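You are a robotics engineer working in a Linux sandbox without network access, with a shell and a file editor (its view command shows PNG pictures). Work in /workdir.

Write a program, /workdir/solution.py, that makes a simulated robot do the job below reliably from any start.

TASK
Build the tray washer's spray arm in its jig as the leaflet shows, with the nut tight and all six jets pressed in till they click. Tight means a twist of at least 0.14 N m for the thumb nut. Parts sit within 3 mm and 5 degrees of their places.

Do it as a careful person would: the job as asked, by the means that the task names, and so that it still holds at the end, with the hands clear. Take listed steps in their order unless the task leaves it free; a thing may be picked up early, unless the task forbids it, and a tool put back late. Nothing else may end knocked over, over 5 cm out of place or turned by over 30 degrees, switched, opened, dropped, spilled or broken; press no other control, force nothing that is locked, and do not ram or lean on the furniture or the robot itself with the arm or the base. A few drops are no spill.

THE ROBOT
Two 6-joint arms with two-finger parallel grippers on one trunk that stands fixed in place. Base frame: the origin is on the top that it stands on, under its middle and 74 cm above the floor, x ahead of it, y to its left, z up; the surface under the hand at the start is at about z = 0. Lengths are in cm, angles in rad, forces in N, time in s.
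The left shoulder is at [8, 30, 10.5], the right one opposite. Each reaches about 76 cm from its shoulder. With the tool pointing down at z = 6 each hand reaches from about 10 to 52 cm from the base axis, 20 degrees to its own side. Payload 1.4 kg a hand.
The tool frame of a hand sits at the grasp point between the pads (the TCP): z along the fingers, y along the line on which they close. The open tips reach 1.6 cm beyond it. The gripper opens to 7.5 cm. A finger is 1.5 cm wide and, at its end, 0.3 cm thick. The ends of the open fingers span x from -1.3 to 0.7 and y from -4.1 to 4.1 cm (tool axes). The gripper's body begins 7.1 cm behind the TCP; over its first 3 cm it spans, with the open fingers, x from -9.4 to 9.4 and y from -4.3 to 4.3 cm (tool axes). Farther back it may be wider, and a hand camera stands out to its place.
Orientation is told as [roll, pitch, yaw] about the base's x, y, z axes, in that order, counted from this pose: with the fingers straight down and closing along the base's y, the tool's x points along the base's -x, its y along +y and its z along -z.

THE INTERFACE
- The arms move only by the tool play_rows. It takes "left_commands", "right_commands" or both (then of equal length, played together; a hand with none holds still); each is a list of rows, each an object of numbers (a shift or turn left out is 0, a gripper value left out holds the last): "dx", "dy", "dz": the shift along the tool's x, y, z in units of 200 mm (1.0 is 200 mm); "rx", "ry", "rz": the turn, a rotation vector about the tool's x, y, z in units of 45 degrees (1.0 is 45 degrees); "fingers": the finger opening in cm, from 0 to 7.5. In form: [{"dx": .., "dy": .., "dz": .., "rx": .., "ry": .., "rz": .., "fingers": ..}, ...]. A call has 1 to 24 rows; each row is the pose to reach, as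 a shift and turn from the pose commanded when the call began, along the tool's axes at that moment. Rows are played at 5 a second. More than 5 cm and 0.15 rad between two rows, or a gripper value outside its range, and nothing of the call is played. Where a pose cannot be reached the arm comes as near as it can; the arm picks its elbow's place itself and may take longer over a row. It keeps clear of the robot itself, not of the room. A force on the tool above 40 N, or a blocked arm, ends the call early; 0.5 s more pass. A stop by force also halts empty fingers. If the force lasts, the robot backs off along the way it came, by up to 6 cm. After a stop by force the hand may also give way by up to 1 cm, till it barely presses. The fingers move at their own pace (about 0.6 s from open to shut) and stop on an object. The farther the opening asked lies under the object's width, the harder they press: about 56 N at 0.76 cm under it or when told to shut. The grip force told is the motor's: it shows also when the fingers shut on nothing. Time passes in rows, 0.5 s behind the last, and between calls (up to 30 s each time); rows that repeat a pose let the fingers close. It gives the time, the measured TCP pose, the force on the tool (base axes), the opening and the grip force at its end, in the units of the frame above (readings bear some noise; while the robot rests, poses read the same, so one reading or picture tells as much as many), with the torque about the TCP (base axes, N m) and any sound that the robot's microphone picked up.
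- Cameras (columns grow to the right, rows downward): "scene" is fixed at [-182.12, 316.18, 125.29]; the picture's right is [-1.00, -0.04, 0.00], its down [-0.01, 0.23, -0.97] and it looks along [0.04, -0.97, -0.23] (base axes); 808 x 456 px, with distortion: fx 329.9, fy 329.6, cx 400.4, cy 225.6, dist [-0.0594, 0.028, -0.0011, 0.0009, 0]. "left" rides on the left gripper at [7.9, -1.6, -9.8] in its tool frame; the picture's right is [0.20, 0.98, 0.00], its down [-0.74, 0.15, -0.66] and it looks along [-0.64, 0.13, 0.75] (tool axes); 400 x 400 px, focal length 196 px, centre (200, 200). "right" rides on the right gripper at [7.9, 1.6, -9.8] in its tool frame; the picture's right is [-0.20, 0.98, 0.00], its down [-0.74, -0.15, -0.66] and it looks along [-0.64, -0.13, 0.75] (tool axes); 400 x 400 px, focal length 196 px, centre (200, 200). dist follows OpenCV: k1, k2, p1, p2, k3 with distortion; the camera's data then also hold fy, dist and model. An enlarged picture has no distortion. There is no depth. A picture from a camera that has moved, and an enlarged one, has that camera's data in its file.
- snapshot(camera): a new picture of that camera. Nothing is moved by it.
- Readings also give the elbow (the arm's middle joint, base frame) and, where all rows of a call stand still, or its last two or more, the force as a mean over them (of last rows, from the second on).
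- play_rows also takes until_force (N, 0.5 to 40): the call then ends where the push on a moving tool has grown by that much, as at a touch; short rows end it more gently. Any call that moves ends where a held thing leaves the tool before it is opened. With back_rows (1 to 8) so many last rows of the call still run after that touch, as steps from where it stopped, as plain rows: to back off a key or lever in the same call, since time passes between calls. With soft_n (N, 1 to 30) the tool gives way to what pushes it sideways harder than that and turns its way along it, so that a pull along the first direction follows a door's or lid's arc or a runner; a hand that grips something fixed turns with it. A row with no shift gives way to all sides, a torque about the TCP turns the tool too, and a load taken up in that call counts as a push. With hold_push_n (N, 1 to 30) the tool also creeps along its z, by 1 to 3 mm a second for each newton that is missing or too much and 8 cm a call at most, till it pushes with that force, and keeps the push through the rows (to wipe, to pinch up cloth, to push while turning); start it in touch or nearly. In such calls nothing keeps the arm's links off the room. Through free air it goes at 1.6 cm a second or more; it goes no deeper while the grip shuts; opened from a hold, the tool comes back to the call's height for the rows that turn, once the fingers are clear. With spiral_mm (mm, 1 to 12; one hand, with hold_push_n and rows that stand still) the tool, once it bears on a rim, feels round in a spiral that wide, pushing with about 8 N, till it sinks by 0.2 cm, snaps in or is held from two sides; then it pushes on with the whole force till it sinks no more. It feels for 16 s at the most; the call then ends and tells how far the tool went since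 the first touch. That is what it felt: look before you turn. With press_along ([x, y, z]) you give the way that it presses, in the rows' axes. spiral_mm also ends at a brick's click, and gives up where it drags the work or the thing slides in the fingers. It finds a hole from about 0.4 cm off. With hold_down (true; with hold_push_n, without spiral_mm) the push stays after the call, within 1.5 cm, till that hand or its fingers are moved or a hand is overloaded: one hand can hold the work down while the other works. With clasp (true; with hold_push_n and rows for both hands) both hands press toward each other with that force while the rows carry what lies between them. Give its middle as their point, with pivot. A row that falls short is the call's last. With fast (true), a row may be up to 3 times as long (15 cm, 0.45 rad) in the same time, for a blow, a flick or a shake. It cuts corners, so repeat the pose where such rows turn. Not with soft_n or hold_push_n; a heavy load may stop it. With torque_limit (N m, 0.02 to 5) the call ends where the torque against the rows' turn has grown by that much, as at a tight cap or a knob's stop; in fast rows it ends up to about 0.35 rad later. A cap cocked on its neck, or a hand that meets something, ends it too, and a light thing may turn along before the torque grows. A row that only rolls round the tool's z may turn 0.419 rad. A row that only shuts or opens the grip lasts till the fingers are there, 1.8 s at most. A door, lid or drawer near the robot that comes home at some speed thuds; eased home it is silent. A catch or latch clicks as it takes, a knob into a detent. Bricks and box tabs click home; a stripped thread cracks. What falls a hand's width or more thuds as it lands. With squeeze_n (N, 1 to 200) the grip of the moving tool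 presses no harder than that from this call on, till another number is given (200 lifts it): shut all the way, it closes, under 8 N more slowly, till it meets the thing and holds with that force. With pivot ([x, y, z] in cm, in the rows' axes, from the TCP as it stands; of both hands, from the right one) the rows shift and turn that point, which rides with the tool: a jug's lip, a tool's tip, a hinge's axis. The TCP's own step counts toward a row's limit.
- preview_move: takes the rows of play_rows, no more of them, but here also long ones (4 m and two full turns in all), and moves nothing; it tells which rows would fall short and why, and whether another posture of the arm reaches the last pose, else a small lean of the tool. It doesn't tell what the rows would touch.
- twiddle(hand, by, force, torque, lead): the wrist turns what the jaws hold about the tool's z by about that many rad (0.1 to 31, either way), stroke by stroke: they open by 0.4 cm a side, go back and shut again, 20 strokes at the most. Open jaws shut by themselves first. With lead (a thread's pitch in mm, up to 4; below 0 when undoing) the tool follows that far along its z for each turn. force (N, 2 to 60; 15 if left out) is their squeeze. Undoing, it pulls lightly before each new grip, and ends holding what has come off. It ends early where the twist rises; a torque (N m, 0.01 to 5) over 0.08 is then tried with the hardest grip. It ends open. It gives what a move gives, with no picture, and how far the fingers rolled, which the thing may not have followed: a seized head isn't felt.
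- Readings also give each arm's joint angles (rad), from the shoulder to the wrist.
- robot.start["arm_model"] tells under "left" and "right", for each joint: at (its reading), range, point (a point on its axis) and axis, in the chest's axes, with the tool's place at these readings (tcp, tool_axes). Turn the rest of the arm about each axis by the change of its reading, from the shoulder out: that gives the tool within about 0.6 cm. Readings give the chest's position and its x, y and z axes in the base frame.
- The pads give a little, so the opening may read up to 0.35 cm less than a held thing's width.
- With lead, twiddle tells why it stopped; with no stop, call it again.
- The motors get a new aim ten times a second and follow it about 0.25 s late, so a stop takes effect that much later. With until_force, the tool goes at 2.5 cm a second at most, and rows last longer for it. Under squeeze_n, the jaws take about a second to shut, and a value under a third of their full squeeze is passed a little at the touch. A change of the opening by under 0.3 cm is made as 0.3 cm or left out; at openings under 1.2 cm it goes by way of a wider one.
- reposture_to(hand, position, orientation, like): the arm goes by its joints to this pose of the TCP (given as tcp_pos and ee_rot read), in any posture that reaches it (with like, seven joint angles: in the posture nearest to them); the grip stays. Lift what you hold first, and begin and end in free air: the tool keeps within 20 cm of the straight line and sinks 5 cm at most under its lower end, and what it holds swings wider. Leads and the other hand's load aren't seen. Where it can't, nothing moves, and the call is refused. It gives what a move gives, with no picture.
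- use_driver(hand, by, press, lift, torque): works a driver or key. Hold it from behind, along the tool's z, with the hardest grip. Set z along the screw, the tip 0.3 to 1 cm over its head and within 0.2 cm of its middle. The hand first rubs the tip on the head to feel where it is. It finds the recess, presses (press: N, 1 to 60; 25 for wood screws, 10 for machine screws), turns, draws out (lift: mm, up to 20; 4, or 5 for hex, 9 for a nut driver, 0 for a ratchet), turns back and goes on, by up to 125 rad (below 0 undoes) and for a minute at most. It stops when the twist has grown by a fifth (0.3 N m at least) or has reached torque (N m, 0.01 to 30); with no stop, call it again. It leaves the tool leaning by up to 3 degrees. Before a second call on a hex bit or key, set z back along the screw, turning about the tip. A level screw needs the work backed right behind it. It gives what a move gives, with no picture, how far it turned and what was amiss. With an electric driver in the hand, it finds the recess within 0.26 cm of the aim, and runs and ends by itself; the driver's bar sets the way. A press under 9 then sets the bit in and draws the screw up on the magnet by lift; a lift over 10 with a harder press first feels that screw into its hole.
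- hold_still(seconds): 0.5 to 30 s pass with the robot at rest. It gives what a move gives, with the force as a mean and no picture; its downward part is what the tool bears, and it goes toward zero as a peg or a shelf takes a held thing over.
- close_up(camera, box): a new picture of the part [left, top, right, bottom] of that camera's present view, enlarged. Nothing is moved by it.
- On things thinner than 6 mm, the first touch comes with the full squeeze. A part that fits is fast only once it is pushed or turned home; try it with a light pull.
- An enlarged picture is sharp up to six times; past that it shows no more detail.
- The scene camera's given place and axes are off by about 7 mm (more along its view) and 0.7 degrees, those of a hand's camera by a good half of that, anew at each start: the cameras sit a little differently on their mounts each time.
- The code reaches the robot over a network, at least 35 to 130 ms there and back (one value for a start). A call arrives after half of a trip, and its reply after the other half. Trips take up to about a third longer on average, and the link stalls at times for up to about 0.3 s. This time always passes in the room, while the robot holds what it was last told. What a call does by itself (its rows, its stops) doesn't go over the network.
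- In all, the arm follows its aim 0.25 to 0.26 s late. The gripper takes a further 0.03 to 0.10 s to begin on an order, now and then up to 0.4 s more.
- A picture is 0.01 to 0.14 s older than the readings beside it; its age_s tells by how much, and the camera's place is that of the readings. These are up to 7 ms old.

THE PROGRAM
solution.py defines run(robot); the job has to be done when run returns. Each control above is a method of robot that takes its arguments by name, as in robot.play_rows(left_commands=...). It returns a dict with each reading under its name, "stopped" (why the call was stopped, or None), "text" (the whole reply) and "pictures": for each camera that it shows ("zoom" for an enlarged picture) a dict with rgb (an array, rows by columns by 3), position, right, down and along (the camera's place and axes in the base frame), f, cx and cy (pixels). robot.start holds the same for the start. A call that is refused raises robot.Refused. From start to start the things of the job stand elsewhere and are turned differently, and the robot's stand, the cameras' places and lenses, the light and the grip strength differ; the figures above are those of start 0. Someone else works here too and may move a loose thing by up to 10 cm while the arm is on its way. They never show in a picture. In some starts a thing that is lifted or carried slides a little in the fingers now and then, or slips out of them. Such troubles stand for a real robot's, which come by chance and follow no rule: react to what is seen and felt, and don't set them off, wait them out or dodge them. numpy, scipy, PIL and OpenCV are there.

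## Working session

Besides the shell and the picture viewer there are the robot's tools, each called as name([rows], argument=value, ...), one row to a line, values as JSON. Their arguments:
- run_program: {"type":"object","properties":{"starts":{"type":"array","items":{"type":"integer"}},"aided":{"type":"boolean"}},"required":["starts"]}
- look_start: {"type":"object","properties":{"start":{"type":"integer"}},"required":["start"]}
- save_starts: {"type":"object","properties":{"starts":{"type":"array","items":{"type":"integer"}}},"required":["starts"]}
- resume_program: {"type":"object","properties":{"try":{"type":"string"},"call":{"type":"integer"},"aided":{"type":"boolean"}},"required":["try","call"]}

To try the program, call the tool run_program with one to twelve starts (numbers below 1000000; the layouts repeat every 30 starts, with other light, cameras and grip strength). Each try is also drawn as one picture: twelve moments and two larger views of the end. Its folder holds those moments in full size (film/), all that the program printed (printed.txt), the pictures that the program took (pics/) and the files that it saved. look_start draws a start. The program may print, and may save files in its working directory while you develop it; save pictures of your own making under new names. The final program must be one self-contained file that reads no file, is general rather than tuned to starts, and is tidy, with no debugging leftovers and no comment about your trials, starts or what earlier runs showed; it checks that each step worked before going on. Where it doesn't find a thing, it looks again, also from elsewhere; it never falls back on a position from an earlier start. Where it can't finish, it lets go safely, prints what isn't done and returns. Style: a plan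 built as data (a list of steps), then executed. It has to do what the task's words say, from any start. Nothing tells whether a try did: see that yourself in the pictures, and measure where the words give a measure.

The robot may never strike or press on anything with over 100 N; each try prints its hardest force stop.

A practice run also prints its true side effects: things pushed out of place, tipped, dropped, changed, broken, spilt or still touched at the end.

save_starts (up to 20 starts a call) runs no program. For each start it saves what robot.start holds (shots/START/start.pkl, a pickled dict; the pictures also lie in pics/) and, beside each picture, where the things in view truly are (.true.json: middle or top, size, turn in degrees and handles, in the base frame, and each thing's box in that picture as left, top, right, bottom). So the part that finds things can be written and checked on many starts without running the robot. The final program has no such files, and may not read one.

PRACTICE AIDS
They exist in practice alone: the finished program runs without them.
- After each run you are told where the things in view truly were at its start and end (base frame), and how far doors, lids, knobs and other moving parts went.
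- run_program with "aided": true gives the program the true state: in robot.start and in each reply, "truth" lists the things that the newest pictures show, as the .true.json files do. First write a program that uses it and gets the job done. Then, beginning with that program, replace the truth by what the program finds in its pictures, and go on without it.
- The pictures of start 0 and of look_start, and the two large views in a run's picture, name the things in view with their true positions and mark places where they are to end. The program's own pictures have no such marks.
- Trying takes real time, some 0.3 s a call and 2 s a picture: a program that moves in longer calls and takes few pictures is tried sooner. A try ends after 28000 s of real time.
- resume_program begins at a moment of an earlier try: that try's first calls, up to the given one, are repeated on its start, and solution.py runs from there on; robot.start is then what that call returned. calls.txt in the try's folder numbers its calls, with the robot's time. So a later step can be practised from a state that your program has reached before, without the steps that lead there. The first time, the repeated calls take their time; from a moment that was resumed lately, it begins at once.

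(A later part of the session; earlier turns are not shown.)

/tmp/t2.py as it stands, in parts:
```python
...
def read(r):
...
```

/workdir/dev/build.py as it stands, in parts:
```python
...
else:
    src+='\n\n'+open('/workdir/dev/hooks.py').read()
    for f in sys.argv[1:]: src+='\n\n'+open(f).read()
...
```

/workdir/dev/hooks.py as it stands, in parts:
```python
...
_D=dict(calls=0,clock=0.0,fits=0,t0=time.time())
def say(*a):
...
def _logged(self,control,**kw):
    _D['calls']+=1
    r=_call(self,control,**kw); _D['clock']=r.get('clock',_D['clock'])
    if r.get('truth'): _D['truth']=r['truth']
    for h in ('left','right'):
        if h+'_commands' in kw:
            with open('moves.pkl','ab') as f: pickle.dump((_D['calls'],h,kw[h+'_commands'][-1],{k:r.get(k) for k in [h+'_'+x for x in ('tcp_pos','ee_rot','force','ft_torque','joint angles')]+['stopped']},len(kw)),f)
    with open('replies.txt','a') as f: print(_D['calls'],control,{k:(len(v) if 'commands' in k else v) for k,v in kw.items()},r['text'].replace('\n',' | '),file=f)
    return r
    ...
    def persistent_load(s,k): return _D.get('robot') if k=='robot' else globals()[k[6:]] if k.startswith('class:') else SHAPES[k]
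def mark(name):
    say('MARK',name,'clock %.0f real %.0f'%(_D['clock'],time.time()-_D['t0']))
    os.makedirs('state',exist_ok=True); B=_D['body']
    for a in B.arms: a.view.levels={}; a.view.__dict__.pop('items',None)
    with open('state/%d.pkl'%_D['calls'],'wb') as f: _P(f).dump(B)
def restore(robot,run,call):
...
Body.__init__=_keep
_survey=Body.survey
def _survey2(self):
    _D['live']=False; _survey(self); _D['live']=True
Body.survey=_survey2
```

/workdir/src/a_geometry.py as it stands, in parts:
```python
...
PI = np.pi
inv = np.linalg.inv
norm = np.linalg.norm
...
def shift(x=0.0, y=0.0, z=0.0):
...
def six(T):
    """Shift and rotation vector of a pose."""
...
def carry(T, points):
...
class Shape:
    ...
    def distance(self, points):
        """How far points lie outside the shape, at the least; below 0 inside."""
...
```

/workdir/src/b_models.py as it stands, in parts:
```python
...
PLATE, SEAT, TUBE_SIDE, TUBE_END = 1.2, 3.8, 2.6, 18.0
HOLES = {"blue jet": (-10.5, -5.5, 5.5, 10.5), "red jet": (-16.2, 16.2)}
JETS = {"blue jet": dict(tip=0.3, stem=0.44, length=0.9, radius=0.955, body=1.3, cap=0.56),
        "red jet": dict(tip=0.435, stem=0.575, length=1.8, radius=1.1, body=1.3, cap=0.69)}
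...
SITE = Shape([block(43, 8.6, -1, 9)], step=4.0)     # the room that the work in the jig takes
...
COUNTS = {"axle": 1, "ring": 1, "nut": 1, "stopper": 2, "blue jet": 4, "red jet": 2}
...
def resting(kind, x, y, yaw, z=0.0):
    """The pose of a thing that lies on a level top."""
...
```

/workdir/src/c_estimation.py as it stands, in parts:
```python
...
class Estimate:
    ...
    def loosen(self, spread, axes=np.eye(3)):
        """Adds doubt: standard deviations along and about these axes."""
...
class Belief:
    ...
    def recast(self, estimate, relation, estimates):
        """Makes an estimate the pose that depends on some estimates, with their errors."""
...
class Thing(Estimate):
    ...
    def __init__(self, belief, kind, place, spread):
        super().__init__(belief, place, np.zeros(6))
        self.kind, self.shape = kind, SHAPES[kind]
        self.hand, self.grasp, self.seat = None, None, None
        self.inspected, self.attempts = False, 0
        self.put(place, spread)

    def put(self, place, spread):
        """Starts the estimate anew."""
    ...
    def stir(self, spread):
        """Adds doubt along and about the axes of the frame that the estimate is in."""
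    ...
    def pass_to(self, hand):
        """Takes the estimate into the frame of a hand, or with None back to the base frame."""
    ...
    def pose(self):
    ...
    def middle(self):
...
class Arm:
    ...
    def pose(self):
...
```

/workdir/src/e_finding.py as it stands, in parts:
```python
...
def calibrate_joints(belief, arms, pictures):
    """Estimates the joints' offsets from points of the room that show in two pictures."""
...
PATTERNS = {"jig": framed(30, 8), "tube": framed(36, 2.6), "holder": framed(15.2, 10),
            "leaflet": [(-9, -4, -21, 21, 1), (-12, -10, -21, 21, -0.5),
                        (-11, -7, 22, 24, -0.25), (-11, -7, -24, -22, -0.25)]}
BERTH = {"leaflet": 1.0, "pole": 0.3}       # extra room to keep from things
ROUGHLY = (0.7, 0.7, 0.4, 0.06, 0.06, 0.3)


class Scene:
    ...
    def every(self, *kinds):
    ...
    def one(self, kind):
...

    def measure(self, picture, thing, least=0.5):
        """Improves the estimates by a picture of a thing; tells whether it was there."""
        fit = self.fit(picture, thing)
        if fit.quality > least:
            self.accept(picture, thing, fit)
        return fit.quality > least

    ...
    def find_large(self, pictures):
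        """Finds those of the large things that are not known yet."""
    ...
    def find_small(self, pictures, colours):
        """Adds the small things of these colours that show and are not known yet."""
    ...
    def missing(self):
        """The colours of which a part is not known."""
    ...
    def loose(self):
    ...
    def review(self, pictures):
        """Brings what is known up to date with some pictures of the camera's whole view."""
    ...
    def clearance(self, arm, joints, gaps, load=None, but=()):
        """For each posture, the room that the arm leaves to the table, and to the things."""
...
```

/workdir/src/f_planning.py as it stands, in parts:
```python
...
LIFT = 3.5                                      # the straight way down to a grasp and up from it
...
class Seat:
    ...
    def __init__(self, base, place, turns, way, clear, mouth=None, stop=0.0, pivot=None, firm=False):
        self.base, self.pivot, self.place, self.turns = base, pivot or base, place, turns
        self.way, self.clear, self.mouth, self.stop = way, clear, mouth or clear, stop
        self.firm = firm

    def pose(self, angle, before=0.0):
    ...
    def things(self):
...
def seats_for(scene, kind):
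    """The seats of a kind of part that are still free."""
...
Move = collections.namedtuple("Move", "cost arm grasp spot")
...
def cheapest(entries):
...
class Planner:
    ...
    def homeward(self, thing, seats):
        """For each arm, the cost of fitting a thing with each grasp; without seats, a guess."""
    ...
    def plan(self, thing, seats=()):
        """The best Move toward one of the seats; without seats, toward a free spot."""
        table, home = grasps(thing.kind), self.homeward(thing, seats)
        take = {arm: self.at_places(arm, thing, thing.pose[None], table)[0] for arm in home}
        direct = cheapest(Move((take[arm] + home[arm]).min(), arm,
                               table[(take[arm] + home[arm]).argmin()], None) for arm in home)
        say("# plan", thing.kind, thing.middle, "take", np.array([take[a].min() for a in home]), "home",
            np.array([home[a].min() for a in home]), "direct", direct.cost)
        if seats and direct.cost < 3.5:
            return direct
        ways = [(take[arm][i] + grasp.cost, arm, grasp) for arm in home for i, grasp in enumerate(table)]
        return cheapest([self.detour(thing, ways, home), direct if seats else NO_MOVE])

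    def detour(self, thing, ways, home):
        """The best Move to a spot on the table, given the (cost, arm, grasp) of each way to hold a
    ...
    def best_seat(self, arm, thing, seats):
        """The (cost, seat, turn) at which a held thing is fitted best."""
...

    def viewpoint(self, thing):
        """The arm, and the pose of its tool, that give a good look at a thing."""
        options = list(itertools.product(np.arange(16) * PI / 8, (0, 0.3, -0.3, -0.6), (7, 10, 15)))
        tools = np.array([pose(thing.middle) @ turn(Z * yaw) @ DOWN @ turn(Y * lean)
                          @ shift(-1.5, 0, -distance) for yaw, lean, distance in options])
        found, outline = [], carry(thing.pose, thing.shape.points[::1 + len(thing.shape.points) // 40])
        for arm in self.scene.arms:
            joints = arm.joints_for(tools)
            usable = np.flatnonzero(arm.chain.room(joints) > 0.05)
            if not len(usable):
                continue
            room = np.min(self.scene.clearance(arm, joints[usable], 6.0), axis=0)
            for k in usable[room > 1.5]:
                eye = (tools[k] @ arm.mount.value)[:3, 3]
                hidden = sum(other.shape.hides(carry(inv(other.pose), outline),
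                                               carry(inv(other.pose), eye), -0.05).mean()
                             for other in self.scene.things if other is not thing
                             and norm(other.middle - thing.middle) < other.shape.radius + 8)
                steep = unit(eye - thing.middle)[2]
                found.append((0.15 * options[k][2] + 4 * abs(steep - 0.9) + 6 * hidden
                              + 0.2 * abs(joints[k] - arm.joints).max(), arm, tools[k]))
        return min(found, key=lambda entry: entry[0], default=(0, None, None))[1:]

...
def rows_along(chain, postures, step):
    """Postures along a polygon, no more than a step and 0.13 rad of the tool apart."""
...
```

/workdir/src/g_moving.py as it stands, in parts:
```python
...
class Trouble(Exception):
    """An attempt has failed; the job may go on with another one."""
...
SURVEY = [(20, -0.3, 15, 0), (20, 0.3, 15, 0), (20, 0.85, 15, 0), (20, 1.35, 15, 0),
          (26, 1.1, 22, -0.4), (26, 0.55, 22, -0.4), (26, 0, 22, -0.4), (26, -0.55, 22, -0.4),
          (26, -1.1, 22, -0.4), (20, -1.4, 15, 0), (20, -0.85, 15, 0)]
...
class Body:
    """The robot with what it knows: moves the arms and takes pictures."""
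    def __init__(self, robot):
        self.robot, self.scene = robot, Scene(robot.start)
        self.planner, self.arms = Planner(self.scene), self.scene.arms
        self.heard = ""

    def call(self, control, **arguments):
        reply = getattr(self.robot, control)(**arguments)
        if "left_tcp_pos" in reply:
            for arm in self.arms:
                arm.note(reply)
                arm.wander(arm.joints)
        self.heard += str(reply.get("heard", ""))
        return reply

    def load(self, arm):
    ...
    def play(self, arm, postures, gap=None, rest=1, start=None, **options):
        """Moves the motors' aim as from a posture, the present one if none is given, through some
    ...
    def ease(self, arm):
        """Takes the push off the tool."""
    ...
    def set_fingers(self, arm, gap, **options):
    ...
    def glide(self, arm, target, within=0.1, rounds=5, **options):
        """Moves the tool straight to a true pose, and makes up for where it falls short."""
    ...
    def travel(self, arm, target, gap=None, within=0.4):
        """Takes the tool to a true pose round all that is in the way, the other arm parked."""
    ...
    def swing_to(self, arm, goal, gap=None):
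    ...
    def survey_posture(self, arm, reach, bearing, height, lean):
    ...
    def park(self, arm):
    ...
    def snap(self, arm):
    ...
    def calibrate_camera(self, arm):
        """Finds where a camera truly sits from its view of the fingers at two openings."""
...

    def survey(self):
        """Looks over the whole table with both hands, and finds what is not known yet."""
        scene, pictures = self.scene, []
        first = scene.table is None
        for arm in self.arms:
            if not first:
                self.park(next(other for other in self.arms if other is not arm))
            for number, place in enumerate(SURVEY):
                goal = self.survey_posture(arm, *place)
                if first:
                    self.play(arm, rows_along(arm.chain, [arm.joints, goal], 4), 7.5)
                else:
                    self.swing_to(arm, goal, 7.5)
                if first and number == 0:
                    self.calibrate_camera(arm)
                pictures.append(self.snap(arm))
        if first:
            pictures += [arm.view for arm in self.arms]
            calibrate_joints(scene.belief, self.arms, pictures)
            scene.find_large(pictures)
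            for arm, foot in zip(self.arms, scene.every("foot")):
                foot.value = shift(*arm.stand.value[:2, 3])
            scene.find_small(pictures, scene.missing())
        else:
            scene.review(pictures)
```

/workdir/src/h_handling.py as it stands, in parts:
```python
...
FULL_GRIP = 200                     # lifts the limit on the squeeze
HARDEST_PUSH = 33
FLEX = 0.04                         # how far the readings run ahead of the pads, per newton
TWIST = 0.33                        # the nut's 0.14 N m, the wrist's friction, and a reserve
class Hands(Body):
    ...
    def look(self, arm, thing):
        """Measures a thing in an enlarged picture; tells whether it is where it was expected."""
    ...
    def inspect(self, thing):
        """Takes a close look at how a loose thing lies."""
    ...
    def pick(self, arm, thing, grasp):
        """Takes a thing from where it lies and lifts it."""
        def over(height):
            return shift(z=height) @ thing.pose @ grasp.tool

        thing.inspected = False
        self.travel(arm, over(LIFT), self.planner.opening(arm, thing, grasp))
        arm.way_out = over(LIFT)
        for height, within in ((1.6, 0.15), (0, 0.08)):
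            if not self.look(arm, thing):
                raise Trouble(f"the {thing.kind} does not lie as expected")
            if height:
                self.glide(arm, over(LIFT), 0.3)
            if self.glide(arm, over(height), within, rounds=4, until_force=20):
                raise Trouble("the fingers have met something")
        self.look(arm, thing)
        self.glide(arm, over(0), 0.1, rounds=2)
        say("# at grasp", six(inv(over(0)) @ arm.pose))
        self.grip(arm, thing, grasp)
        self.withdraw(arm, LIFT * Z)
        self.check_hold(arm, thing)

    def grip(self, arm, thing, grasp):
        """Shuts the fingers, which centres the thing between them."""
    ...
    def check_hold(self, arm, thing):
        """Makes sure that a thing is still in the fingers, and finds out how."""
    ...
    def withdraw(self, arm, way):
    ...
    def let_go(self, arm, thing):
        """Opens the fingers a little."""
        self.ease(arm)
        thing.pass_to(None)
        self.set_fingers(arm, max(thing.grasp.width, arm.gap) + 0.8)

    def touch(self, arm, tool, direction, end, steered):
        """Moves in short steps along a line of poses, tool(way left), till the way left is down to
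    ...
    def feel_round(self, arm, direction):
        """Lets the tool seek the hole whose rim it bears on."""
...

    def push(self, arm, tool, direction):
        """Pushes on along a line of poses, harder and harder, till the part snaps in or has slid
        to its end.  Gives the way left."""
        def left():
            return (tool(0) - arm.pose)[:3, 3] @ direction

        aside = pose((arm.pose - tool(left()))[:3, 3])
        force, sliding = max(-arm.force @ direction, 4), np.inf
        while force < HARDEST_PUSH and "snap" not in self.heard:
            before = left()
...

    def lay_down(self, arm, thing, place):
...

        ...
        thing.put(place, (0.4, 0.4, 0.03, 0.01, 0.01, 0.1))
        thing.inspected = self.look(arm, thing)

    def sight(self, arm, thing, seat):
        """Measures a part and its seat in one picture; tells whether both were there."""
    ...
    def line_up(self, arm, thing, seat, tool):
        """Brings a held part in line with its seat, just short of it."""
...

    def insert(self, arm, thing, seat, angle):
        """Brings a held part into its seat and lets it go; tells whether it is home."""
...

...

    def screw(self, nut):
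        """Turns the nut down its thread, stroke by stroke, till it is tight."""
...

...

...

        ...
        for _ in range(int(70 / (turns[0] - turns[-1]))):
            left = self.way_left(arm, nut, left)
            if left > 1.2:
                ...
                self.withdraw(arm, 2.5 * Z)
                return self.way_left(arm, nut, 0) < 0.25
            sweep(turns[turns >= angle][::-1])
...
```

```bash
cd /workdir && python - <<'EOF'
def sub(p,a,b,n=1):
    s=open(p).read(); assert s.count(a)>=1,(p,a); open(p,'w').write(s.replace(a,b))
p='src/g_moving.py'
sub(p,'''        self.heard += str(reply.get("heard", ""))
''','''        self.heard += "".join(line for line in reply["text"].splitlines() if line.startswith("heard"))
''')
sub(p,'''        self.heard = ""

    def call''','''        self.heard, self.surveys = "", 0

    def call''')
s=open(p).read(); a=s.index('    def survey(self):')
s=s[:a]+'''    def first_survey(self):
        """Looks over the whole table with both hands, to learn the arms' errors and find the things."""
        scene, pictures = self.scene, []
        for arm in self.arms:
            for place in SURVEY:
                goal = self.survey_posture(arm, *place)
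                self.play(arm, rows_along(arm.chain, [arm.joints, goal], 4), 7.5)
                if place is SURVEY[0]:
                    self.calibrate_camera(arm)
                pictures.append(self.snap(arm))
        pictures += [arm.view for arm in self.arms]
        calibrate_joints(scene.belief, self.arms, pictures)
        for arm, foot in zip(self.arms, scene.every("foot")):
            foot.value = shift(*arm.stand.value[:2, 3])
        scene.find_large(pictures)
        scene.find_small(pictures, scene.missing())

    def survey(self, enough):
        """Looks over the table again, each time from other places, till enough() has been found."""
        self.surveys += 1
        farther, aside = ((0, 0), (7, 0.25), (-3, -0.25))[self.surveys % 3]
        for arm in self.arms:
            self.park(next(other for other in self.arms if other is not arm))
            pictures = []
            for reach, bearing, height, lean in SURVEY:
                goal = self.survey_posture(arm, reach + farther, bearing + aside, height, lean)
                if np.min(self.scene.clearance(arm, goal[None], 7.5)) > 1.5:
                    self.swing_to(arm, goal, 7.5)
                    pictures.append(self.snap(arm))
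            self.scene.review(pictures)
            if enough():
                return
'''
open(p,'w').write(s)

p='src/e_finding.py'
sub(p,'''ROUGHLY = (0.7, 0.7, 0.4, 0.06, 0.06, 0.3)
''','''
# Spreads along and about x, y and z: of a first sighting, and of what may happen to a thing unseen.
ROUGHLY = np.array([0.7, 0.7, 0.4, 0.06, 0.06, 0.3])
NUDGED = np.array([0.4, 0.4, 0.1, 0.02, 0.02, 0.1])
SLID = np.array([0.3, 0.03, 0.3, 0.01, 0.2, 0.02])
SHAKEN = np.array([0.05, 0.05, 0.02, 0.002, 0.002, 0.003])
''')
sub(p,'''    def measure(self, picture, thing, least=0.5):
        """Improves the estimates by a picture of a thing; tells whether it was there."""
        fit = self.fit(picture, thing)
''','''    def measure(self, picture, thing, least=0.5, slack=None):
        """Improves the estimates by a picture of a thing; tells whether it was there.  If it is not
        quite where it should be, it is taken to have moved by some slack."""
        fit = self.fit(picture, thing)
        if slack is not None and (fit.quality <= least or fit.strain > 14):
            kept = self.belief.covariance.copy()
            thing.stir(slack)
            second = self.fit(picture, thing)
            if second.quality > max(least, fit.quality - 0.02):
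                fit = second
            else:
                self.belief.covariance = kept
''')
p='src/c_estimation.py'
sub(p,'''        self.inspected, self.attempts = False, 0
''','''        self.inspected, self.setbacks, self.tried = False, 0, []
''')
p='src/f_planning.py'
sub(p,'''        direct = cheapest(Move((take''','''        for arm, tried in thing.tried:
            take[arm] = take[arm] + [2 * np.exp(-norm((g.tool - tried)[:3, :3]) ** 2 / 0.3) for g in table]
        direct = cheapest(Move((take''')
sub(p,'''    def viewpoint(self, thing):
        """The arm, and the pose of its tool, that give a good look at a thing."""
        options = list(itertools.product(np.arange(16) * PI / 8, (0, 0.3, -0.3, -0.6), (7, 10, 15)))''','''    def viewpoint(self, thing, distances=(7, 10, 15)):
        """The arm, and the pose of its tool, that give a good look at a thing."""
        options = list(itertools.product(np.arange(16) * PI / 8, (0, 0.3, -0.3, -0.6), distances))''')

p='src/h_handling.py'
s=open(p).read(); a=s.index('    def insert('); b=s.index('    def screw(')
s=s[:a]+'''    def enter(self, arm, thing, seat, tool):
        """Starts a part that is in line into its seat, as far as a light push takes it."""
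        direction, end = seat.direction, seat.stop - 0.4
        entered = min(seat.stop + 0.25, seat.mouth - 0.3)
        first = self.touch(arm, tool, direction, end, seat.mouth - 0.1)
        if first < entered:
            return
        self.feel_round(arm, direction)
        left = (tool(0) - arm.pose)[:3, 3] @ direction
        say("# felt", first, left, six(inv(tool(left)) @ arm.pose), arm.force)
        if seat.firm and (left < entered + 0.15 or first - left > 0.4 or "snap" in self.heard):
            return
        self.ease(arm)
        if seat.firm or self.touch(arm, tool, direction, end, np.inf) > entered:
            raise Trouble(f"the {thing.kind} does not go in")

    def insert(self, arm, thing, seat, angle):
        """Brings a held part home into its seat, lets it go and checks how it sits."""
        def tool(before):
            return seat.pose(angle, before) @ inv(thing.value)

        self.travel(arm, tool(seat.clear + 1.3))
        arm.way_out = arm.pose
        self.check_hold(arm, thing)
        seat.pivot.stir(SHAKEN)
        self.scene.review([self.snap(arm)])
        self.line_up(arm, thing, seat, tool)
        self.heard = ""
        self.enter(arm, thing, seat, tool)
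        for hardest in PUSHES if seat.firm else [None]:
            if seat.firm and self.push(arm, tool, seat.direction, hardest) > seat.mouth - 0.45:
                raise Trouble(f"the {thing.kind} is stuck before its seat")
            self.let_go(arm, thing)
            self.withdraw(arm, 2.5 * Z)
            seat.pivot.stir(SHAKEN)
            left = self.way_left(arm, thing, seat, angle, 0 if seat.firm else seat.stop)
            if "snap" in self.heard if thing.kind in JETS else left < seat.limit:
                thing.seat = seat
                return
            if not seat.firm or left > seat.mouth or hardest == PUSHES[-1]:
                break
            arm.way_out = arm.pose
            self.glide(arm, thing.pose @ thing.grasp.held, 0.1, until_force=20)
            self.grip(arm, thing, thing.grasp)
            arm.aim = arm.joints
        if left < seat.limit:
            thing.seat = seat
            return print(f"A {thing.kind} is pressed in all the way, but no click was heard.")
        thing.stir(ROUGHLY)
        raise Trouble(f"the {thing.kind} does not sit as it should")

    def way_left(self, arm, thing, seat, angle, guess):
        """Measures how far before its end a part is in its seat; inf if it does not show there."""
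        for retry in (False, True):
            if retry:
                self.glide(arm, shift(z=1.5) @ arm.pose, 0.5, rounds=1)
            self.scene.belief.recast(thing, lambda: seat.pose(angle, guess), seat.things)
            thing.loosen(np.r_[np.where(seat.way, 0.2 + retry, 0.05), 0.01, 0.01,
                               0.03 / thing.shape.radius])
            if self.sight(arm, thing, seat):
                say("# seated", six(inv(seat.pose(angle)) @ thing.pose))
                return (seat.pose(angle) - thing.pose)[:3, 3] @ seat.direction
        return np.inf

'''+s[b:]
s=s.replace('HARDEST_PUSH = 33\n','PUSHES = (33, 36, 38)               # the hardest push of each try at a firm fit\n')
s=s.replace('def push(self, arm, tool, direction):','def push(self, arm, tool, direction, hardest):').replace('while force < HARDEST_PUSH and','while force < hardest and')
s=s.replace('self.way_left(arm, nut, left)','self.way_left(arm, nut, seat, 0, left)').replace('self.way_left(arm, nut, 0)','self.way_left(arm, nut, seat, 0, 0)')
s=s.replace('''        self.ease(arm)
        return left()

    def lay_down''','''        way = -np.inf if "snap" in self.heard else left()
        self.ease(arm)
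        return way

    def lay_down''')
s=s.replace('''        thing.inspected = False
        self.travel(arm, over(LIFT)''','''        thing.inspected = False
        thing.tried.append((arm, grasp.tool))
        self.travel(arm, over(LIFT)''')
s=s.replace('''        thing.inspected = self.look(arm, thing)
''','''        thing.inspected, thing.tried = self.look(arm, thing), []
''')
open(p,'w').write(s)
p='src/f_planning.py'
sub(p,'''        self.firm = firm
''','''        self.firm, self.limit = firm, 0.12 if firm else stop + 0.3
''')
EOF
cat > src/i_job.py <<'EOF'


# ------------------------------------------------------------------------------------------------
# The job
# ------------------------------------------------------------------------------------------------

def gap_between(a, b):
    return b.shape.distance(carry(inv(b.pose) @ a.pose, a.shape.points[::3])).min()


class Fitter(Hands):
    """The steps of the job.  Each makes one attempt and tells whether the step is done."""

    def __init__(self, robot):
        super().__init__(robot)
        self.target, self.fumbles = None, 0

    def find_things(self):
        def known():
            return all(map(self.scene.one, PATTERNS)) and not self.scene.missing()

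        if self.scene.table is None:
            self.first_survey()
        else:
            self.survey(known)
        return known() or (self.surveys > 0 and all(map(self.scene.one, ("jig", "tube"))))

    def clear_jig(self):
        """Lays aside the parts that lie where the arm is to be built, or against other parts."""
        scene = self.scene
        if self.free_hands():
            return False
        back = inv(scene.one("jig").pose)
        for thing in sorted(scene.loose(), key=lambda thing: -thing.middle[2]):
            on_site = SITE.distance(carry(back, thing.corners)).min() < 0
            leaning = thing.kind in JETS and any(
                gap_between(thing, other) < (0.3 if thing.inspected else 1.0)
                for other in scene.loose() if other.kind not in JETS)
            if (on_site and thing.kind not in ("axle", "tube") or leaning) and thing.setbacks < 4:
                self.target = thing
                if thing.inspected:
                    self.take(thing, ())
                else:
                    self.inspect(thing)
                return False
        return True

    def fit(self, kind):
        """Puts one part of a kind into its seat."""
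        if self.free_hands(but=kind if self.fumbles < 2 else None):
            return False
        parts = [thing for thing in self.scene.every(kind) if thing.seat is None]
        if not parts:
            self.search(kind)
            return False
        thing = self.target = min(parts, key=lambda part: (
            not part.hand, part.setbacks, part is not self.target, not part.inspected))
        seats = seats_for(self.scene, kind)
        if not thing.hand and not thing.inspected:
            self.inspect(thing)
        if thing.kind != kind or not (thing.hand or self.take(thing, seats)):
            return False
        cost, seat, angle = self.planner.best_seat(thing.hand, thing, seats)
        if np.isinf(cost):
            self.fumbles = 2
            raise Trouble(f"the {kind} cannot be fitted as it is held")
        self.insert(thing.hand, thing, seat, angle)
        return True

    def tighten(self, kind):
        if not self.screw(self.scene.one(kind)):
            raise Trouble(f"the {kind} jams above its seat")
        return True

    def rest(self):
        self.free_hands()
        for arm in self.arms:
            self.park(arm)
        return True

    def take(self, thing, seats):
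        """Picks a thing up.  Tells whether it is held for one of the seats; else it has been laid
        where it can be taken better."""
        move = self.planner.plan(thing, seats)
        if move.arm is None:
            raise Trouble(f"no hand can take the {thing.kind}")
        self.fumbles = 0
        self.pick(move.arm, thing, move.grasp)
        if move.spot is not None:
            self.lay_down(move.arm, thing, move.spot)
        return move.spot is None

    def free_hands(self, but=None):
        """Lays down what the hands hold; tells whether there was anything."""
        held = [thing for thing in self.scene.things if thing.hand and thing.kind != but]
        for thing in held:
            ways = [(0, thing.hand, thing.grasp)]
            move = self.planner.detour(thing, ways, self.planner.homeward(thing, ()))
            if move.arm is None:
                raise Trouble(f"there is no place for the {thing.kind}")
            self.lay_down(thing.hand, thing, move.spot)
        return bool(held)

    def search(self, kind):
        """Looks for a part: first round the place where one was lost, then all over the table."""
        def found():
            return any(thing.kind == kind for thing in self.scene.loose())

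        lost, self.target = self.target, None
        if lost and lost not in self.scene.things:
            arm, tool = self.planner.viewpoint(lost, (15, 19))
            if arm:
                self.travel(arm, tool, 7.5)
                self.scene.review([self.snap(arm)])
        if not found():
            self.survey(found)

    def recover(self):
        """Takes the hands clear after a failed attempt, and notes what they have lost."""
        self.fumbles += 1
        if self.target:
            self.target.setbacks += 1
        for arm in self.arms:
            thing = self.load(arm)
            if arm.way_out is not None and thing:
                self.ease(arm)
            if thing and arm.gap < 0.4:
                thing.pass_to(None)
                thing.put(resting(thing.kind, *thing.middle[:2], 0), ROUGHLY)
                self.scene.things.remove(thing)
            elif not thing and arm.grip > 5:
                self.set_fingers(arm, arm.gap + 1.0, squeeze_n=FULL_GRIP)
            if arm.way_out is not None:
                way_out, arm.way_out = arm.way_out, None
                self.glide(arm, way_out, 0.5, rounds=3)


Step = collections.namedtuple("Step", "words action arguments attempts")

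PLAN = [
    Step("find the jig and the parts", Fitter.find_things, (), 4),
    Step("clear the jig", Fitter.clear_jig, (), 40),
    Step("set the axle into the jig's pocket", Fitter.fit, ("axle",), 16),
    Step("put the bearing ring over the axle", Fitter.fit, ("ring",), 16),
    Step("lay the spray tube over the axle", Fitter.fit, ("tube",), 16),
    Step("put the thumb nut on", Fitter.fit, ("nut",), 16),
    Step("tighten the thumb nut", Fitter.tighten, ("nut",), 4),
    *[Step("push an end stopper in", Fitter.fit, ("stopper",), 16)] * COUNTS["stopper"],
    *[Step("press a blue jet in", Fitter.fit, ("blue jet",), 16)] * COUNTS["blue jet"],
    *[Step("press a red jet in", Fitter.fit, ("red jet",), 16)] * COUNTS["red jet"],
    Step("take the hands clear", Fitter.rest, (), 3),
]


def carry_out(fitter, step):
    """Makes attempts at a step; gives None when it is done, else the last trouble."""
    trouble, shaken = "it took too many attempts", False
    for _ in range(step.attempts):
        try:
            if shaken:
                shaken = False
                fitter.recover()
            if step.action(fitter, *step.arguments):
                return None
        except (Trouble, fitter.robot.Refused, np.linalg.LinAlgError, cv2.error) as error:
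            say("# TROUBLE", step.words, repr(error))
            trouble, shaken = str(error), True
    return trouble


def run(robot):
    execute(Fitter(robot), PLAN)


def execute(fitter, plan):
    for number, step in enumerate(plan):
        mark(number, step)
        trouble = carry_out(fitter, step)
        if trouble:
            print(f"Stopped, as {trouble}. Not done:", "; ".join(left.words for left in plan[number:]))
            carry_out(fitter, Step("back off", lambda fitter: fitter.recover() or True, (), 2))
            carry_out(fitter, PLAN[-1])
            return
    print("The spray arm is built.")
EOF
python - <<'EOF'
p='/workdir/dev/hooks.py'; s=open(p).read()
s=s.replace("def mark(name):\n","def mark(name,step=None):\n    if step: name='STEP %d %s'%(len(PLAN)-_D.get('plan',len(PLAN))+name,step.words)\n")
s=s.replace("_survey=Body.survey","_survey=Body.first_survey").replace("Body.survey=_survey2","Body.first_survey=_survey2")
s=s.replace("    if r.get('truth'): _D['truth']=r['truth']\n","""    if r.get('stopped') or 'heard' in r['text']: say('REPLY',r.get('stopped'),[l for l in r['text'].split('\\n') if l.startswith('heard')])
    if r.get('truth'):
        _D['truth']=r['truth']
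        with open('truth.txt','a') as f: print(_D['calls'],[[v for k,v in t.items() if k!='size'] for t in r['truth']],file=f)
""")
s=s.replace("time.time()-_D['t0']))","time.time()-_D['t0']),'cpu %.0f'%time.process_time())")
s+='''def resume(robot,run,call,step):
    B=restore(robot,run,call); _D['plan']=len(PLAN)-step; execute(B,PLAN[step:])
'''
open(p,'w').write(s)
EOF
python dev/build.py
```

```text
2235 lines
```

run_program(starts=[0,1,4,5], aided=true)

```text
start 0: the program ran to its end; ended at 1345 s after 1060 calls; force stops 0; side effects: none; picture: runs/031_start0/film.png
truly, at the start (base frame, cm): spray tube middle [11.8, 1.8, 1.3], turned 87.0 degrees; end stopper middle [51.2, 44.3, 1.0], turned 132.0 degrees; end stopper middle [38.3, -16.0, 1.0], turned 174.0 degrees; thumb nut middle [44.9, -27.0, 0.8], turned 40.0 degrees; blue jet middle [38.9, 29.6, 1.0], turned -179.0 degrees; blue jet middle [35.2, 45.2, 1.0], turned -163.0 degrees; blue jet middle [34.9, 39.1, 1.0], turned -56.0 degrees; red jet middle [45.9, 37.0, 1.1], turned -100.0 degrees; jet holder middle [27.5, 40.0, 1.2], turned -90.0 degrees; leaflet middle [59.7, -0.3, 13.3], turned -91.0 degrees
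truly, at the end (base frame, cm): brass axle middle [32.5, 8.9, 4.6], turned -90.0 degrees; bearing ring middle [32.5, 8.9, 3.2], turned -126.0 degrees; spray tube middle [32.5, 8.9, 5.1], turned 90.0 degrees; end stopper middle [32.6, 26.1, 5.1], turned 90.0 degrees; thumb nut middle [32.5, 8.9, 7.3], turned 74.0 degrees; blue jet middle [32.5, 19.4, 6.9], turned 144.0 degrees; blue jet middle [32.5, 14.4, 6.9], turned -169.0 degrees; blue jet middle [32.5, 3.4, 6.9], turned -137.0 degrees; red jet middle [32.6, 25.1, 6.4], turned 96.0 degrees; jet holder middle [27.5, 40.0, 1.2], turned -90.0 degrees
The spray arm is built.

start 1: the program ran to its end; ended at 1524 s after 1067 calls; force stops 0; side effects: none; picture: runs/031_start1/film.png
truly, at the start (base frame, cm): brass axle middle [26.3, -36.0, 3.4], turned 103.0 degrees; spray tube middle [36.2, -17.4, 1.3], turned 90.0 degrees; end stopper middle [33.8, -43.6, 1.0], turned -4.0 degrees; blue jet middle [39.7, 14.4, 1.0], turned 19.0 degrees; jet holder middle [22.5, 15.0, 1.2], turned -90.0 degrees; leaflet middle [55.9, -10.0, 13.3], turned -93.0 degrees
truly, at the end (base frame, cm): spray tube middle [27.5, -15.9, 5.1], turned 90.0 degrees; end stopper middle [27.6, -33.1, 5.1], turned -90.0 degrees; blue jet middle [27.6, -26.4, 6.9], turned 152.0 degrees; red jet middle [27.4, 0.3, 6.5], turned 161.0 degrees; red jet middle [27.6, -32.1, 6.4], turned -129.0 degrees; jet holder middle [22.5, 15.0, 1.2], turned -90.0 degrees
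The spray arm is built.

start 4: the program ran to its end; ended at 227 s after 169 calls; force stops 0; side effects: none; picture: runs/031_start4/film.png
truly, at the start (base frame, cm): brass axle middle [41.1, -35.1, 3.4], turned -12.0 degrees; bearing ring middle [23.3, -58.9, 0.6], turned -128.0 degrees; spray tube middle [18.9, -50.1, 1.3], turned -1.0 degrees; end stopper middle [42.7, 7.6, 1.0], turned -24.0 degrees; end stopper middle [42.3, -20.7, 1.0], turned 114.0 degrees; blue jet middle [15.2, -4.3, 1.0], turned 46.0 degrees; blue jet middle [26.5, -7.2, 1.0], turned 27.0 degrees; blue jet middle [38.6, -7.9, 1.0], turned 11.0 degrees; blue jet middle [26.0, 9.9, 1.0], turned 76.0 degrees; red jet middle [14.5, -12.5, 1.1], turned -74.0 degrees; red jet middle [23.9, 25.1, 1.1], turned 15.0 degrees; leaflet middle [61.1, -15.7, 13.3], turned -95.0 degrees; jet holder middle [19.7, 9.6, 1.2], turned -90.0 degrees
truly, at the end (base frame, cm): brass axle middle [32.5, -21.0, 4.6], turned 0.0 degrees; bearing ring middle [32.6, -21.0, 3.2], turned -38.0 degrees; spray tube middle [18.9, -50.1, 1.3], turned -1.0 degrees; end stopper middle [42.7, 7.6, 1.0], turned -24.0 degrees; end stopper middle [42.3, -20.7, 1.0], turned 114.0 degrees; thumb nut middle [37.0, -62.2, 0.8], turned -171.0 degrees; blue jet middle [15.2, -4.3, 1.0], turned 46.0 degrees; blue jet middle [26.5, -7.2, 1.0], turned 27.0 degrees; blue jet middle [38.6, -7.9, 1.0], turned 11.0 degrees; blue jet middle [26.0, 9.9, 1.0], turned 76.0 degrees; red jet middle [14.5, -12.5, 1.1], turned -74.0 degrees; red jet middle [23.9, 25.1, 1.1], turned 15.0 degrees; jet holder middle [19.7, 9.6, 1.2], turned -90.0 degrees
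Stopped, as no hand can take the tube. Not done: lay the spray tube over the axle; put the thumb nut on; tighten the thumb nut; push an end stopper in; push an end stopper in; press a blue jet in; press a blue jet in; press a blue jet in; press a blue jet in; press a red jet in; press a red jet in; take the hands clear

start 5: the program ran to its end; ended at 1619 s after 1167 calls; force stops 0; side effects: none; picture: runs/031_start5/film.png
truly, at the start (base frame, cm): brass axle middle [37.3, -28.2, 3.4], turned 92.0 degrees; spray tube middle [20.9, -7.3, 1.3], turned -93.0 degrees; end stopper middle [41.4, -17.0, 1.0], turned 18.0 degrees; blue jet middle [45.0, 28.5, 1.0], turned 132.0 degrees; red jet middle [39.8, 27.3, 1.1], turned -110.0 degrees; jet holder middle [27.5, 25.0, 1.2], turned -90.0 degrees; leaflet middle [58.7, -6.5, 13.3], turned -99.0 degrees
truly, at the end (base frame, cm): brass axle middle [32.5, -6.1, 4.6], turned -180.0 degrees; bearing ring middle [32.5, -6.1, 3.2], turned 4.0 degrees; spray tube middle [32.6, -6.1, 5.1], turned -90.0 degrees; end stopper middle [32.5, -23.3, 5.1], turned -90.0 degrees; thumb nut middle [32.5, -6.1, 7.3], turned 52.0 degrees; blue jet middle [32.6, 4.4, 6.9], turned 172.0 degrees; blue jet middle [32.9, -11.8, 7.4], turned 134.0 degrees; blue jet middle [32.6, -0.6, 6.9], turned 166.0 degrees; blue jet middle [32.6, -16.6, 6.9], turned -178.0 degrees; jet holder middle [27.5, 25.0, 1.2], turned -90.0 degrees
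Stopped, as the blue jet is not where it seemed to be. Not done: press a blue jet in; press a red jet in; press a red jet in; take the hands clear
```

```bash
cd /workdir
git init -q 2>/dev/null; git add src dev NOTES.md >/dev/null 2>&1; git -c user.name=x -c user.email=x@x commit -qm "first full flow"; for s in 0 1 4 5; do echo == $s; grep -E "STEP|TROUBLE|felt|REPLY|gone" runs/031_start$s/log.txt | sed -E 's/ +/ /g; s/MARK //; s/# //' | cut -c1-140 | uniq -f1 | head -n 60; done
```

```text
== 0
0 STEP 0 find the jig and the parts clock 0 real 0 cpu 1
56 STEP 1 clear the jig clock 49 real 64 cpu 14
56 STEP 2 set the axle into the jig's pocket clock 49 real 64 cpu 14
103 STEP 3 put the bearing ring over the axle clock 115 real 114 cpu 18
163 STEP 4 lay the spray tube over the axle clock 183 real 179 cpu 26
211 STEP 5 put the thumb nut on clock 225 real 230 cpu 28
295 STEP 6 tighten the thumb nut clock 317 real 310 cpu 33
390 REPLY stopped in row 11 (left hand): the torque grew by the amount asked; the commanded pose is now the measured one []
399 STEP 7 push an end stopper in clock 550 real 524 cpu 38
486 STEP 8 push an end stopper in clock 641 real 616 cpu 45
550 STEP 9 press a blue jet in clock 704 real 683 cpu 48
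625 felt 0.82 0.26 [-0.35 -0.12 -0.38 -0.03 0.08 -0.01] [5.1 2.2 7.7]
631 REPLY None ['heard: snap']
635 STEP 10 press a blue jet in clock 816 real 792 cpu 54
712 felt 0.59 0.03 [-0.12 -0.23 -0.11 -0.07 0.09 -0.07] [ 0.2 -2.2 10.2]
715 REPLY None ['heard: snap']
720 STEP 11 press a blue jet in clock 922 real 890 cpu 60
782 felt 0.84 0.10 [-0.38 -0.11 -0.42 -0.05 0.13 -0.05] [ 2.3 -2.2 9.6]
786 REPLY None ['heard: snap']
791 STEP 12 press a blue jet in clock 1018 real 989 cpu 65
859 REPLY None ['heard: snap']
859 felt 0.78 -0.10 [-0.06 -0.09 -0.06 -0.01 0.1 -0.02] [-11.2 -4.6 14.3]
863 STEP 13 press a red jet in clock 1112 real 1081 cpu 71
975 REPLY None ['heard: snap']
980 STEP 14 press a red jet in clock 1249 real 1205 cpu 77
1055 REPLY None ['heard: snap']
1059 STEP 15 take the hands clear clock 1342 real 1290 cpu 83
== 1
0 STEP 0 find the jig and the parts clock 0 real 0 cpu 1
56 STEP 1 clear the jig clock 55 real 68 cpu 14
56 STEP 2 set the axle into the jig's pocket clock 55 real 68 cpu 14
58 gone axle [ 25.89 -35.86 3.4 ]
58 TROUBLE set the axle into the jig's pocket Trouble('the axle has been moved')
104 STEP 3 put the bearing ring over the axle clock 116 real 118 cpu 18
152 STEP 4 lay the spray tube over the axle clock 172 real 179 cpu 25
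210 STEP 5 put the thumb nut on clock 234 real 249 cpu 27
264 STEP 6 tighten the thumb nut clock 291 real 299 cpu 31
359 REPLY stopped in row 12 (right hand): the torque grew by the amount asked; the commanded pose is now the measured one []
367 STEP 7 push an end stopper in clock 543 real 532 cpu 35
456 STEP 8 push an end stopper in clock 651 real 636 cpu 43
528 STEP 9 press a blue jet in clock 727 real 722 cpu 46
601 felt 0.76 0.19 [-0.31 -0.43 -0.34 -0.09 0.07 -0.07] [ 4.1 -5.5 8.6]
607 REPLY None ['heard: snap']
612 STEP 10 press a blue jet in clock 842 real 829 cpu 52
683 REPLY stopped in row 3 (right hand): it sank and bears again, or is held from two sides; the commanded pose is now the measured one ['he
683 felt 0.72 0.27 [ 0.01 -0.2 0.02 0.01 0.12 -0.01] [ 0.4 -0.3 0. ]
686 STEP 11 press a blue jet in clock 948 real 927 cpu 57
765 felt 0.99 0.24 [-0.27 -0.07 -0.3 -0.02 0.14 -0.03] [-8.3 0.6 13.7]
768 REPLY None ['heard: snap']
772 STEP 12 press a blue jet in clock 1083 real 1048 cpu 63
846 felt 1.02 0.03 [-0.16 0.15 -0.17 0.02 0.12 0. ] [-3.1 -2.1 10.4]
848 REPLY None ['heard: snap']
856 STEP 13 press a red jet in clock 1221 real 1167 cpu 70
876 TROUBLE press a red jet in Trouble('the red jet has slipped in the fingers')
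876 TROUBLE press a red jet in Trouble('the red jet cannot be fitted as it is held')
965 REPLY stopped in row 3 (right hand): it sank and bears again, or is held from two sides; the commanded pose is now the measured one []
965 felt 1.78 0.66 [ 0.22 -0.18 0.21 0. 0.03 0. ] [-0.4 0.2 -0.2]
974 REPLY None ['heard: snap']
979 STEP 14 press a red jet in clock 1401 real 1326 cpu 83
1062 REPLY None ['heard: snap']
1066 STEP 15 take the hands clear clock 1520 real 1439 cpu 89
== 4
0 STEP 0 find the jig and the parts clock 0 real 0 cpu 1
56 STEP 1 clear the jig clock 55 real 66 cpu 14
60 STEP 2 set the axle into the jig's pocket clock 73 real 76 cpu 15
105 STEP 3 put the bearing ring over the axle clock 120 real 120 cpu 19
164 STEP 4 lay the spray tube over the axle clock 186 real 188 cpu 25
168 TROUBLE lay the spray tube over the axle Trouble('no hand can take the tube')
== 5
0 STEP 0 find the jig and the parts clock 0 real 0 cpu 1
56 STEP 1 clear the jig clock 54 real 68 cpu 14
88 STEP 2 set the axle into the jig's pocket clock 108 real 110 cpu 18
132 felt 1.14 1.13 [-0.1 0.11 -0. 0.02 0.04 -0.01] [-2.3 -0.5 8.8]
136 TROUBLE set the axle into the jig's pocket Trouble('the axle does not go in')
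169 STEP 3 put the bearing ring over the axle clock 207 real 216 cpu 24
229 STEP 4 lay the spray tube over the axle clock 274 real 278 cpu 32
281 felt 3.00 2.84 [ 0.03 0.05 -0.01 0.03 -0. -0.01] [ 1.3 2.8 12.5]
288 TROUBLE lay the spray tube over the axle Trouble('the tube does not go in')
317 felt 2.66 2.55 [ 0.02 -0.05 -0.01 0.04 -0. -0. ] [-1. -0.5 9.3]
321 TROUBLE lay the spray tube over the axle Trouble('the tube does not go in')
382 REPLY stopped in row 3 (right hand): it sank and bears again, or is held from two sides; the commanded pose is now the measured one []
382 felt 2.49 -0.10 [-0.22 -0.22 0.04 0.01 0.01 0. ] [1.5 0.2 0.6]
388 STEP 5 put the thumb nut on clock 479 real 509 cpu 40
433 REPLY stopped in row 3 (right hand): it sank and bears again, or is held from two sides; the commanded pose is now the measured one []
433 felt 1.21 0.50 [ 0.03 -0.08 0. 0.02 0.01 -0.01] [ 0.4 -0.7 0.6]
443 STEP 6 tighten the thumb nut clock 545 real 572 cpu 44
536 REPLY stopped in row 20 (right hand): the torque grew by the amount asked; the commanded pose is now the measured one []
545 STEP 7 push an end stopper in clock 783 real 789 cpu 47
548 gone stopper [8.98 2.2 0.94]
548 TROUBLE push an end stopper in Trouble('the stopper has been moved')
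645 STEP 8 push an end stopper in clock 892 real 886 cpu 54
744 STEP 9 press a blue jet in clock 1018 real 987 cpu 61
812 felt 0.66 0.12 [-0.13 -0.49 -0.13 -0.05 0.1 -0.07] [-0.8 -2.7 10.1]
814 REPLY None ['heard: snap']
818 STEP 10 press a blue jet in clock 1115 real 1080 cpu 67
865 felt 0.86 0.35 [ 0.09 -0.09 0.09 0.02 0.09 0. ] [-3.5 3. 10.3]
868 REPLY None ['heard: snap']
877 STEP 11 press a blue jet in clock 1201 real 1171 cpu 70
922 felt 0.81 0.30 [ 0.07 -0.5 0.1 -0.09 0.1 -0.09] [-1. -3.9 9.4]
926 REPLY None ['heard: snap']
936 STEP 12 press a blue jet in clock 1289 real 1263 cpu 72
1006 felt 1.18 0.96 [ 0.11 0.06 0.11 0.02 0.11 -0.03] [-7.5 -0.6 11.5]
1009 TROUBLE press a blue jet in Trouble('the blue jet does not go in')
1036 felt 1.25 0.57 [ 0.35 -0.35 0.33 0. 0.09 0. ] [-2. 0.5 9.7]
1053 TROUBLE press a blue jet in Trouble('the blue jet does not sit as it should')
1056 TROUBLE press a blue jet in Trouble('the blue jet is not where it seemed to be')
1069 gone blue jet [ 44.77 -11.37 0.95]
1069 TROUBLE press a blue jet in Trouble('the blue jet has been moved')
1095 gone blue jet [ 38.85 -22.34 0.95]
1095 TROUBLE press a blue jet in Trouble('the blue jet has been moved')
1100 gone blue jet [35.2 -4. 2.15]
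1100 TROUBLE press a blue jet in Trouble('the blue jet has been moved')
1130 gone blue jet [ 40.42 -23.26 0.95]
1130 TROUBLE press a blue jet in Trouble('the blue jet has been moved')
1157 gone blue jet [ 38.7 -23.63 0.95]
1157 TROUBLE press a blue jet in Trouble('the blue jet has been moved')
1165 TROUBLE press a blue jet in Trouble('the blue jet is not where it seemed to be')bash: git: command not found
```

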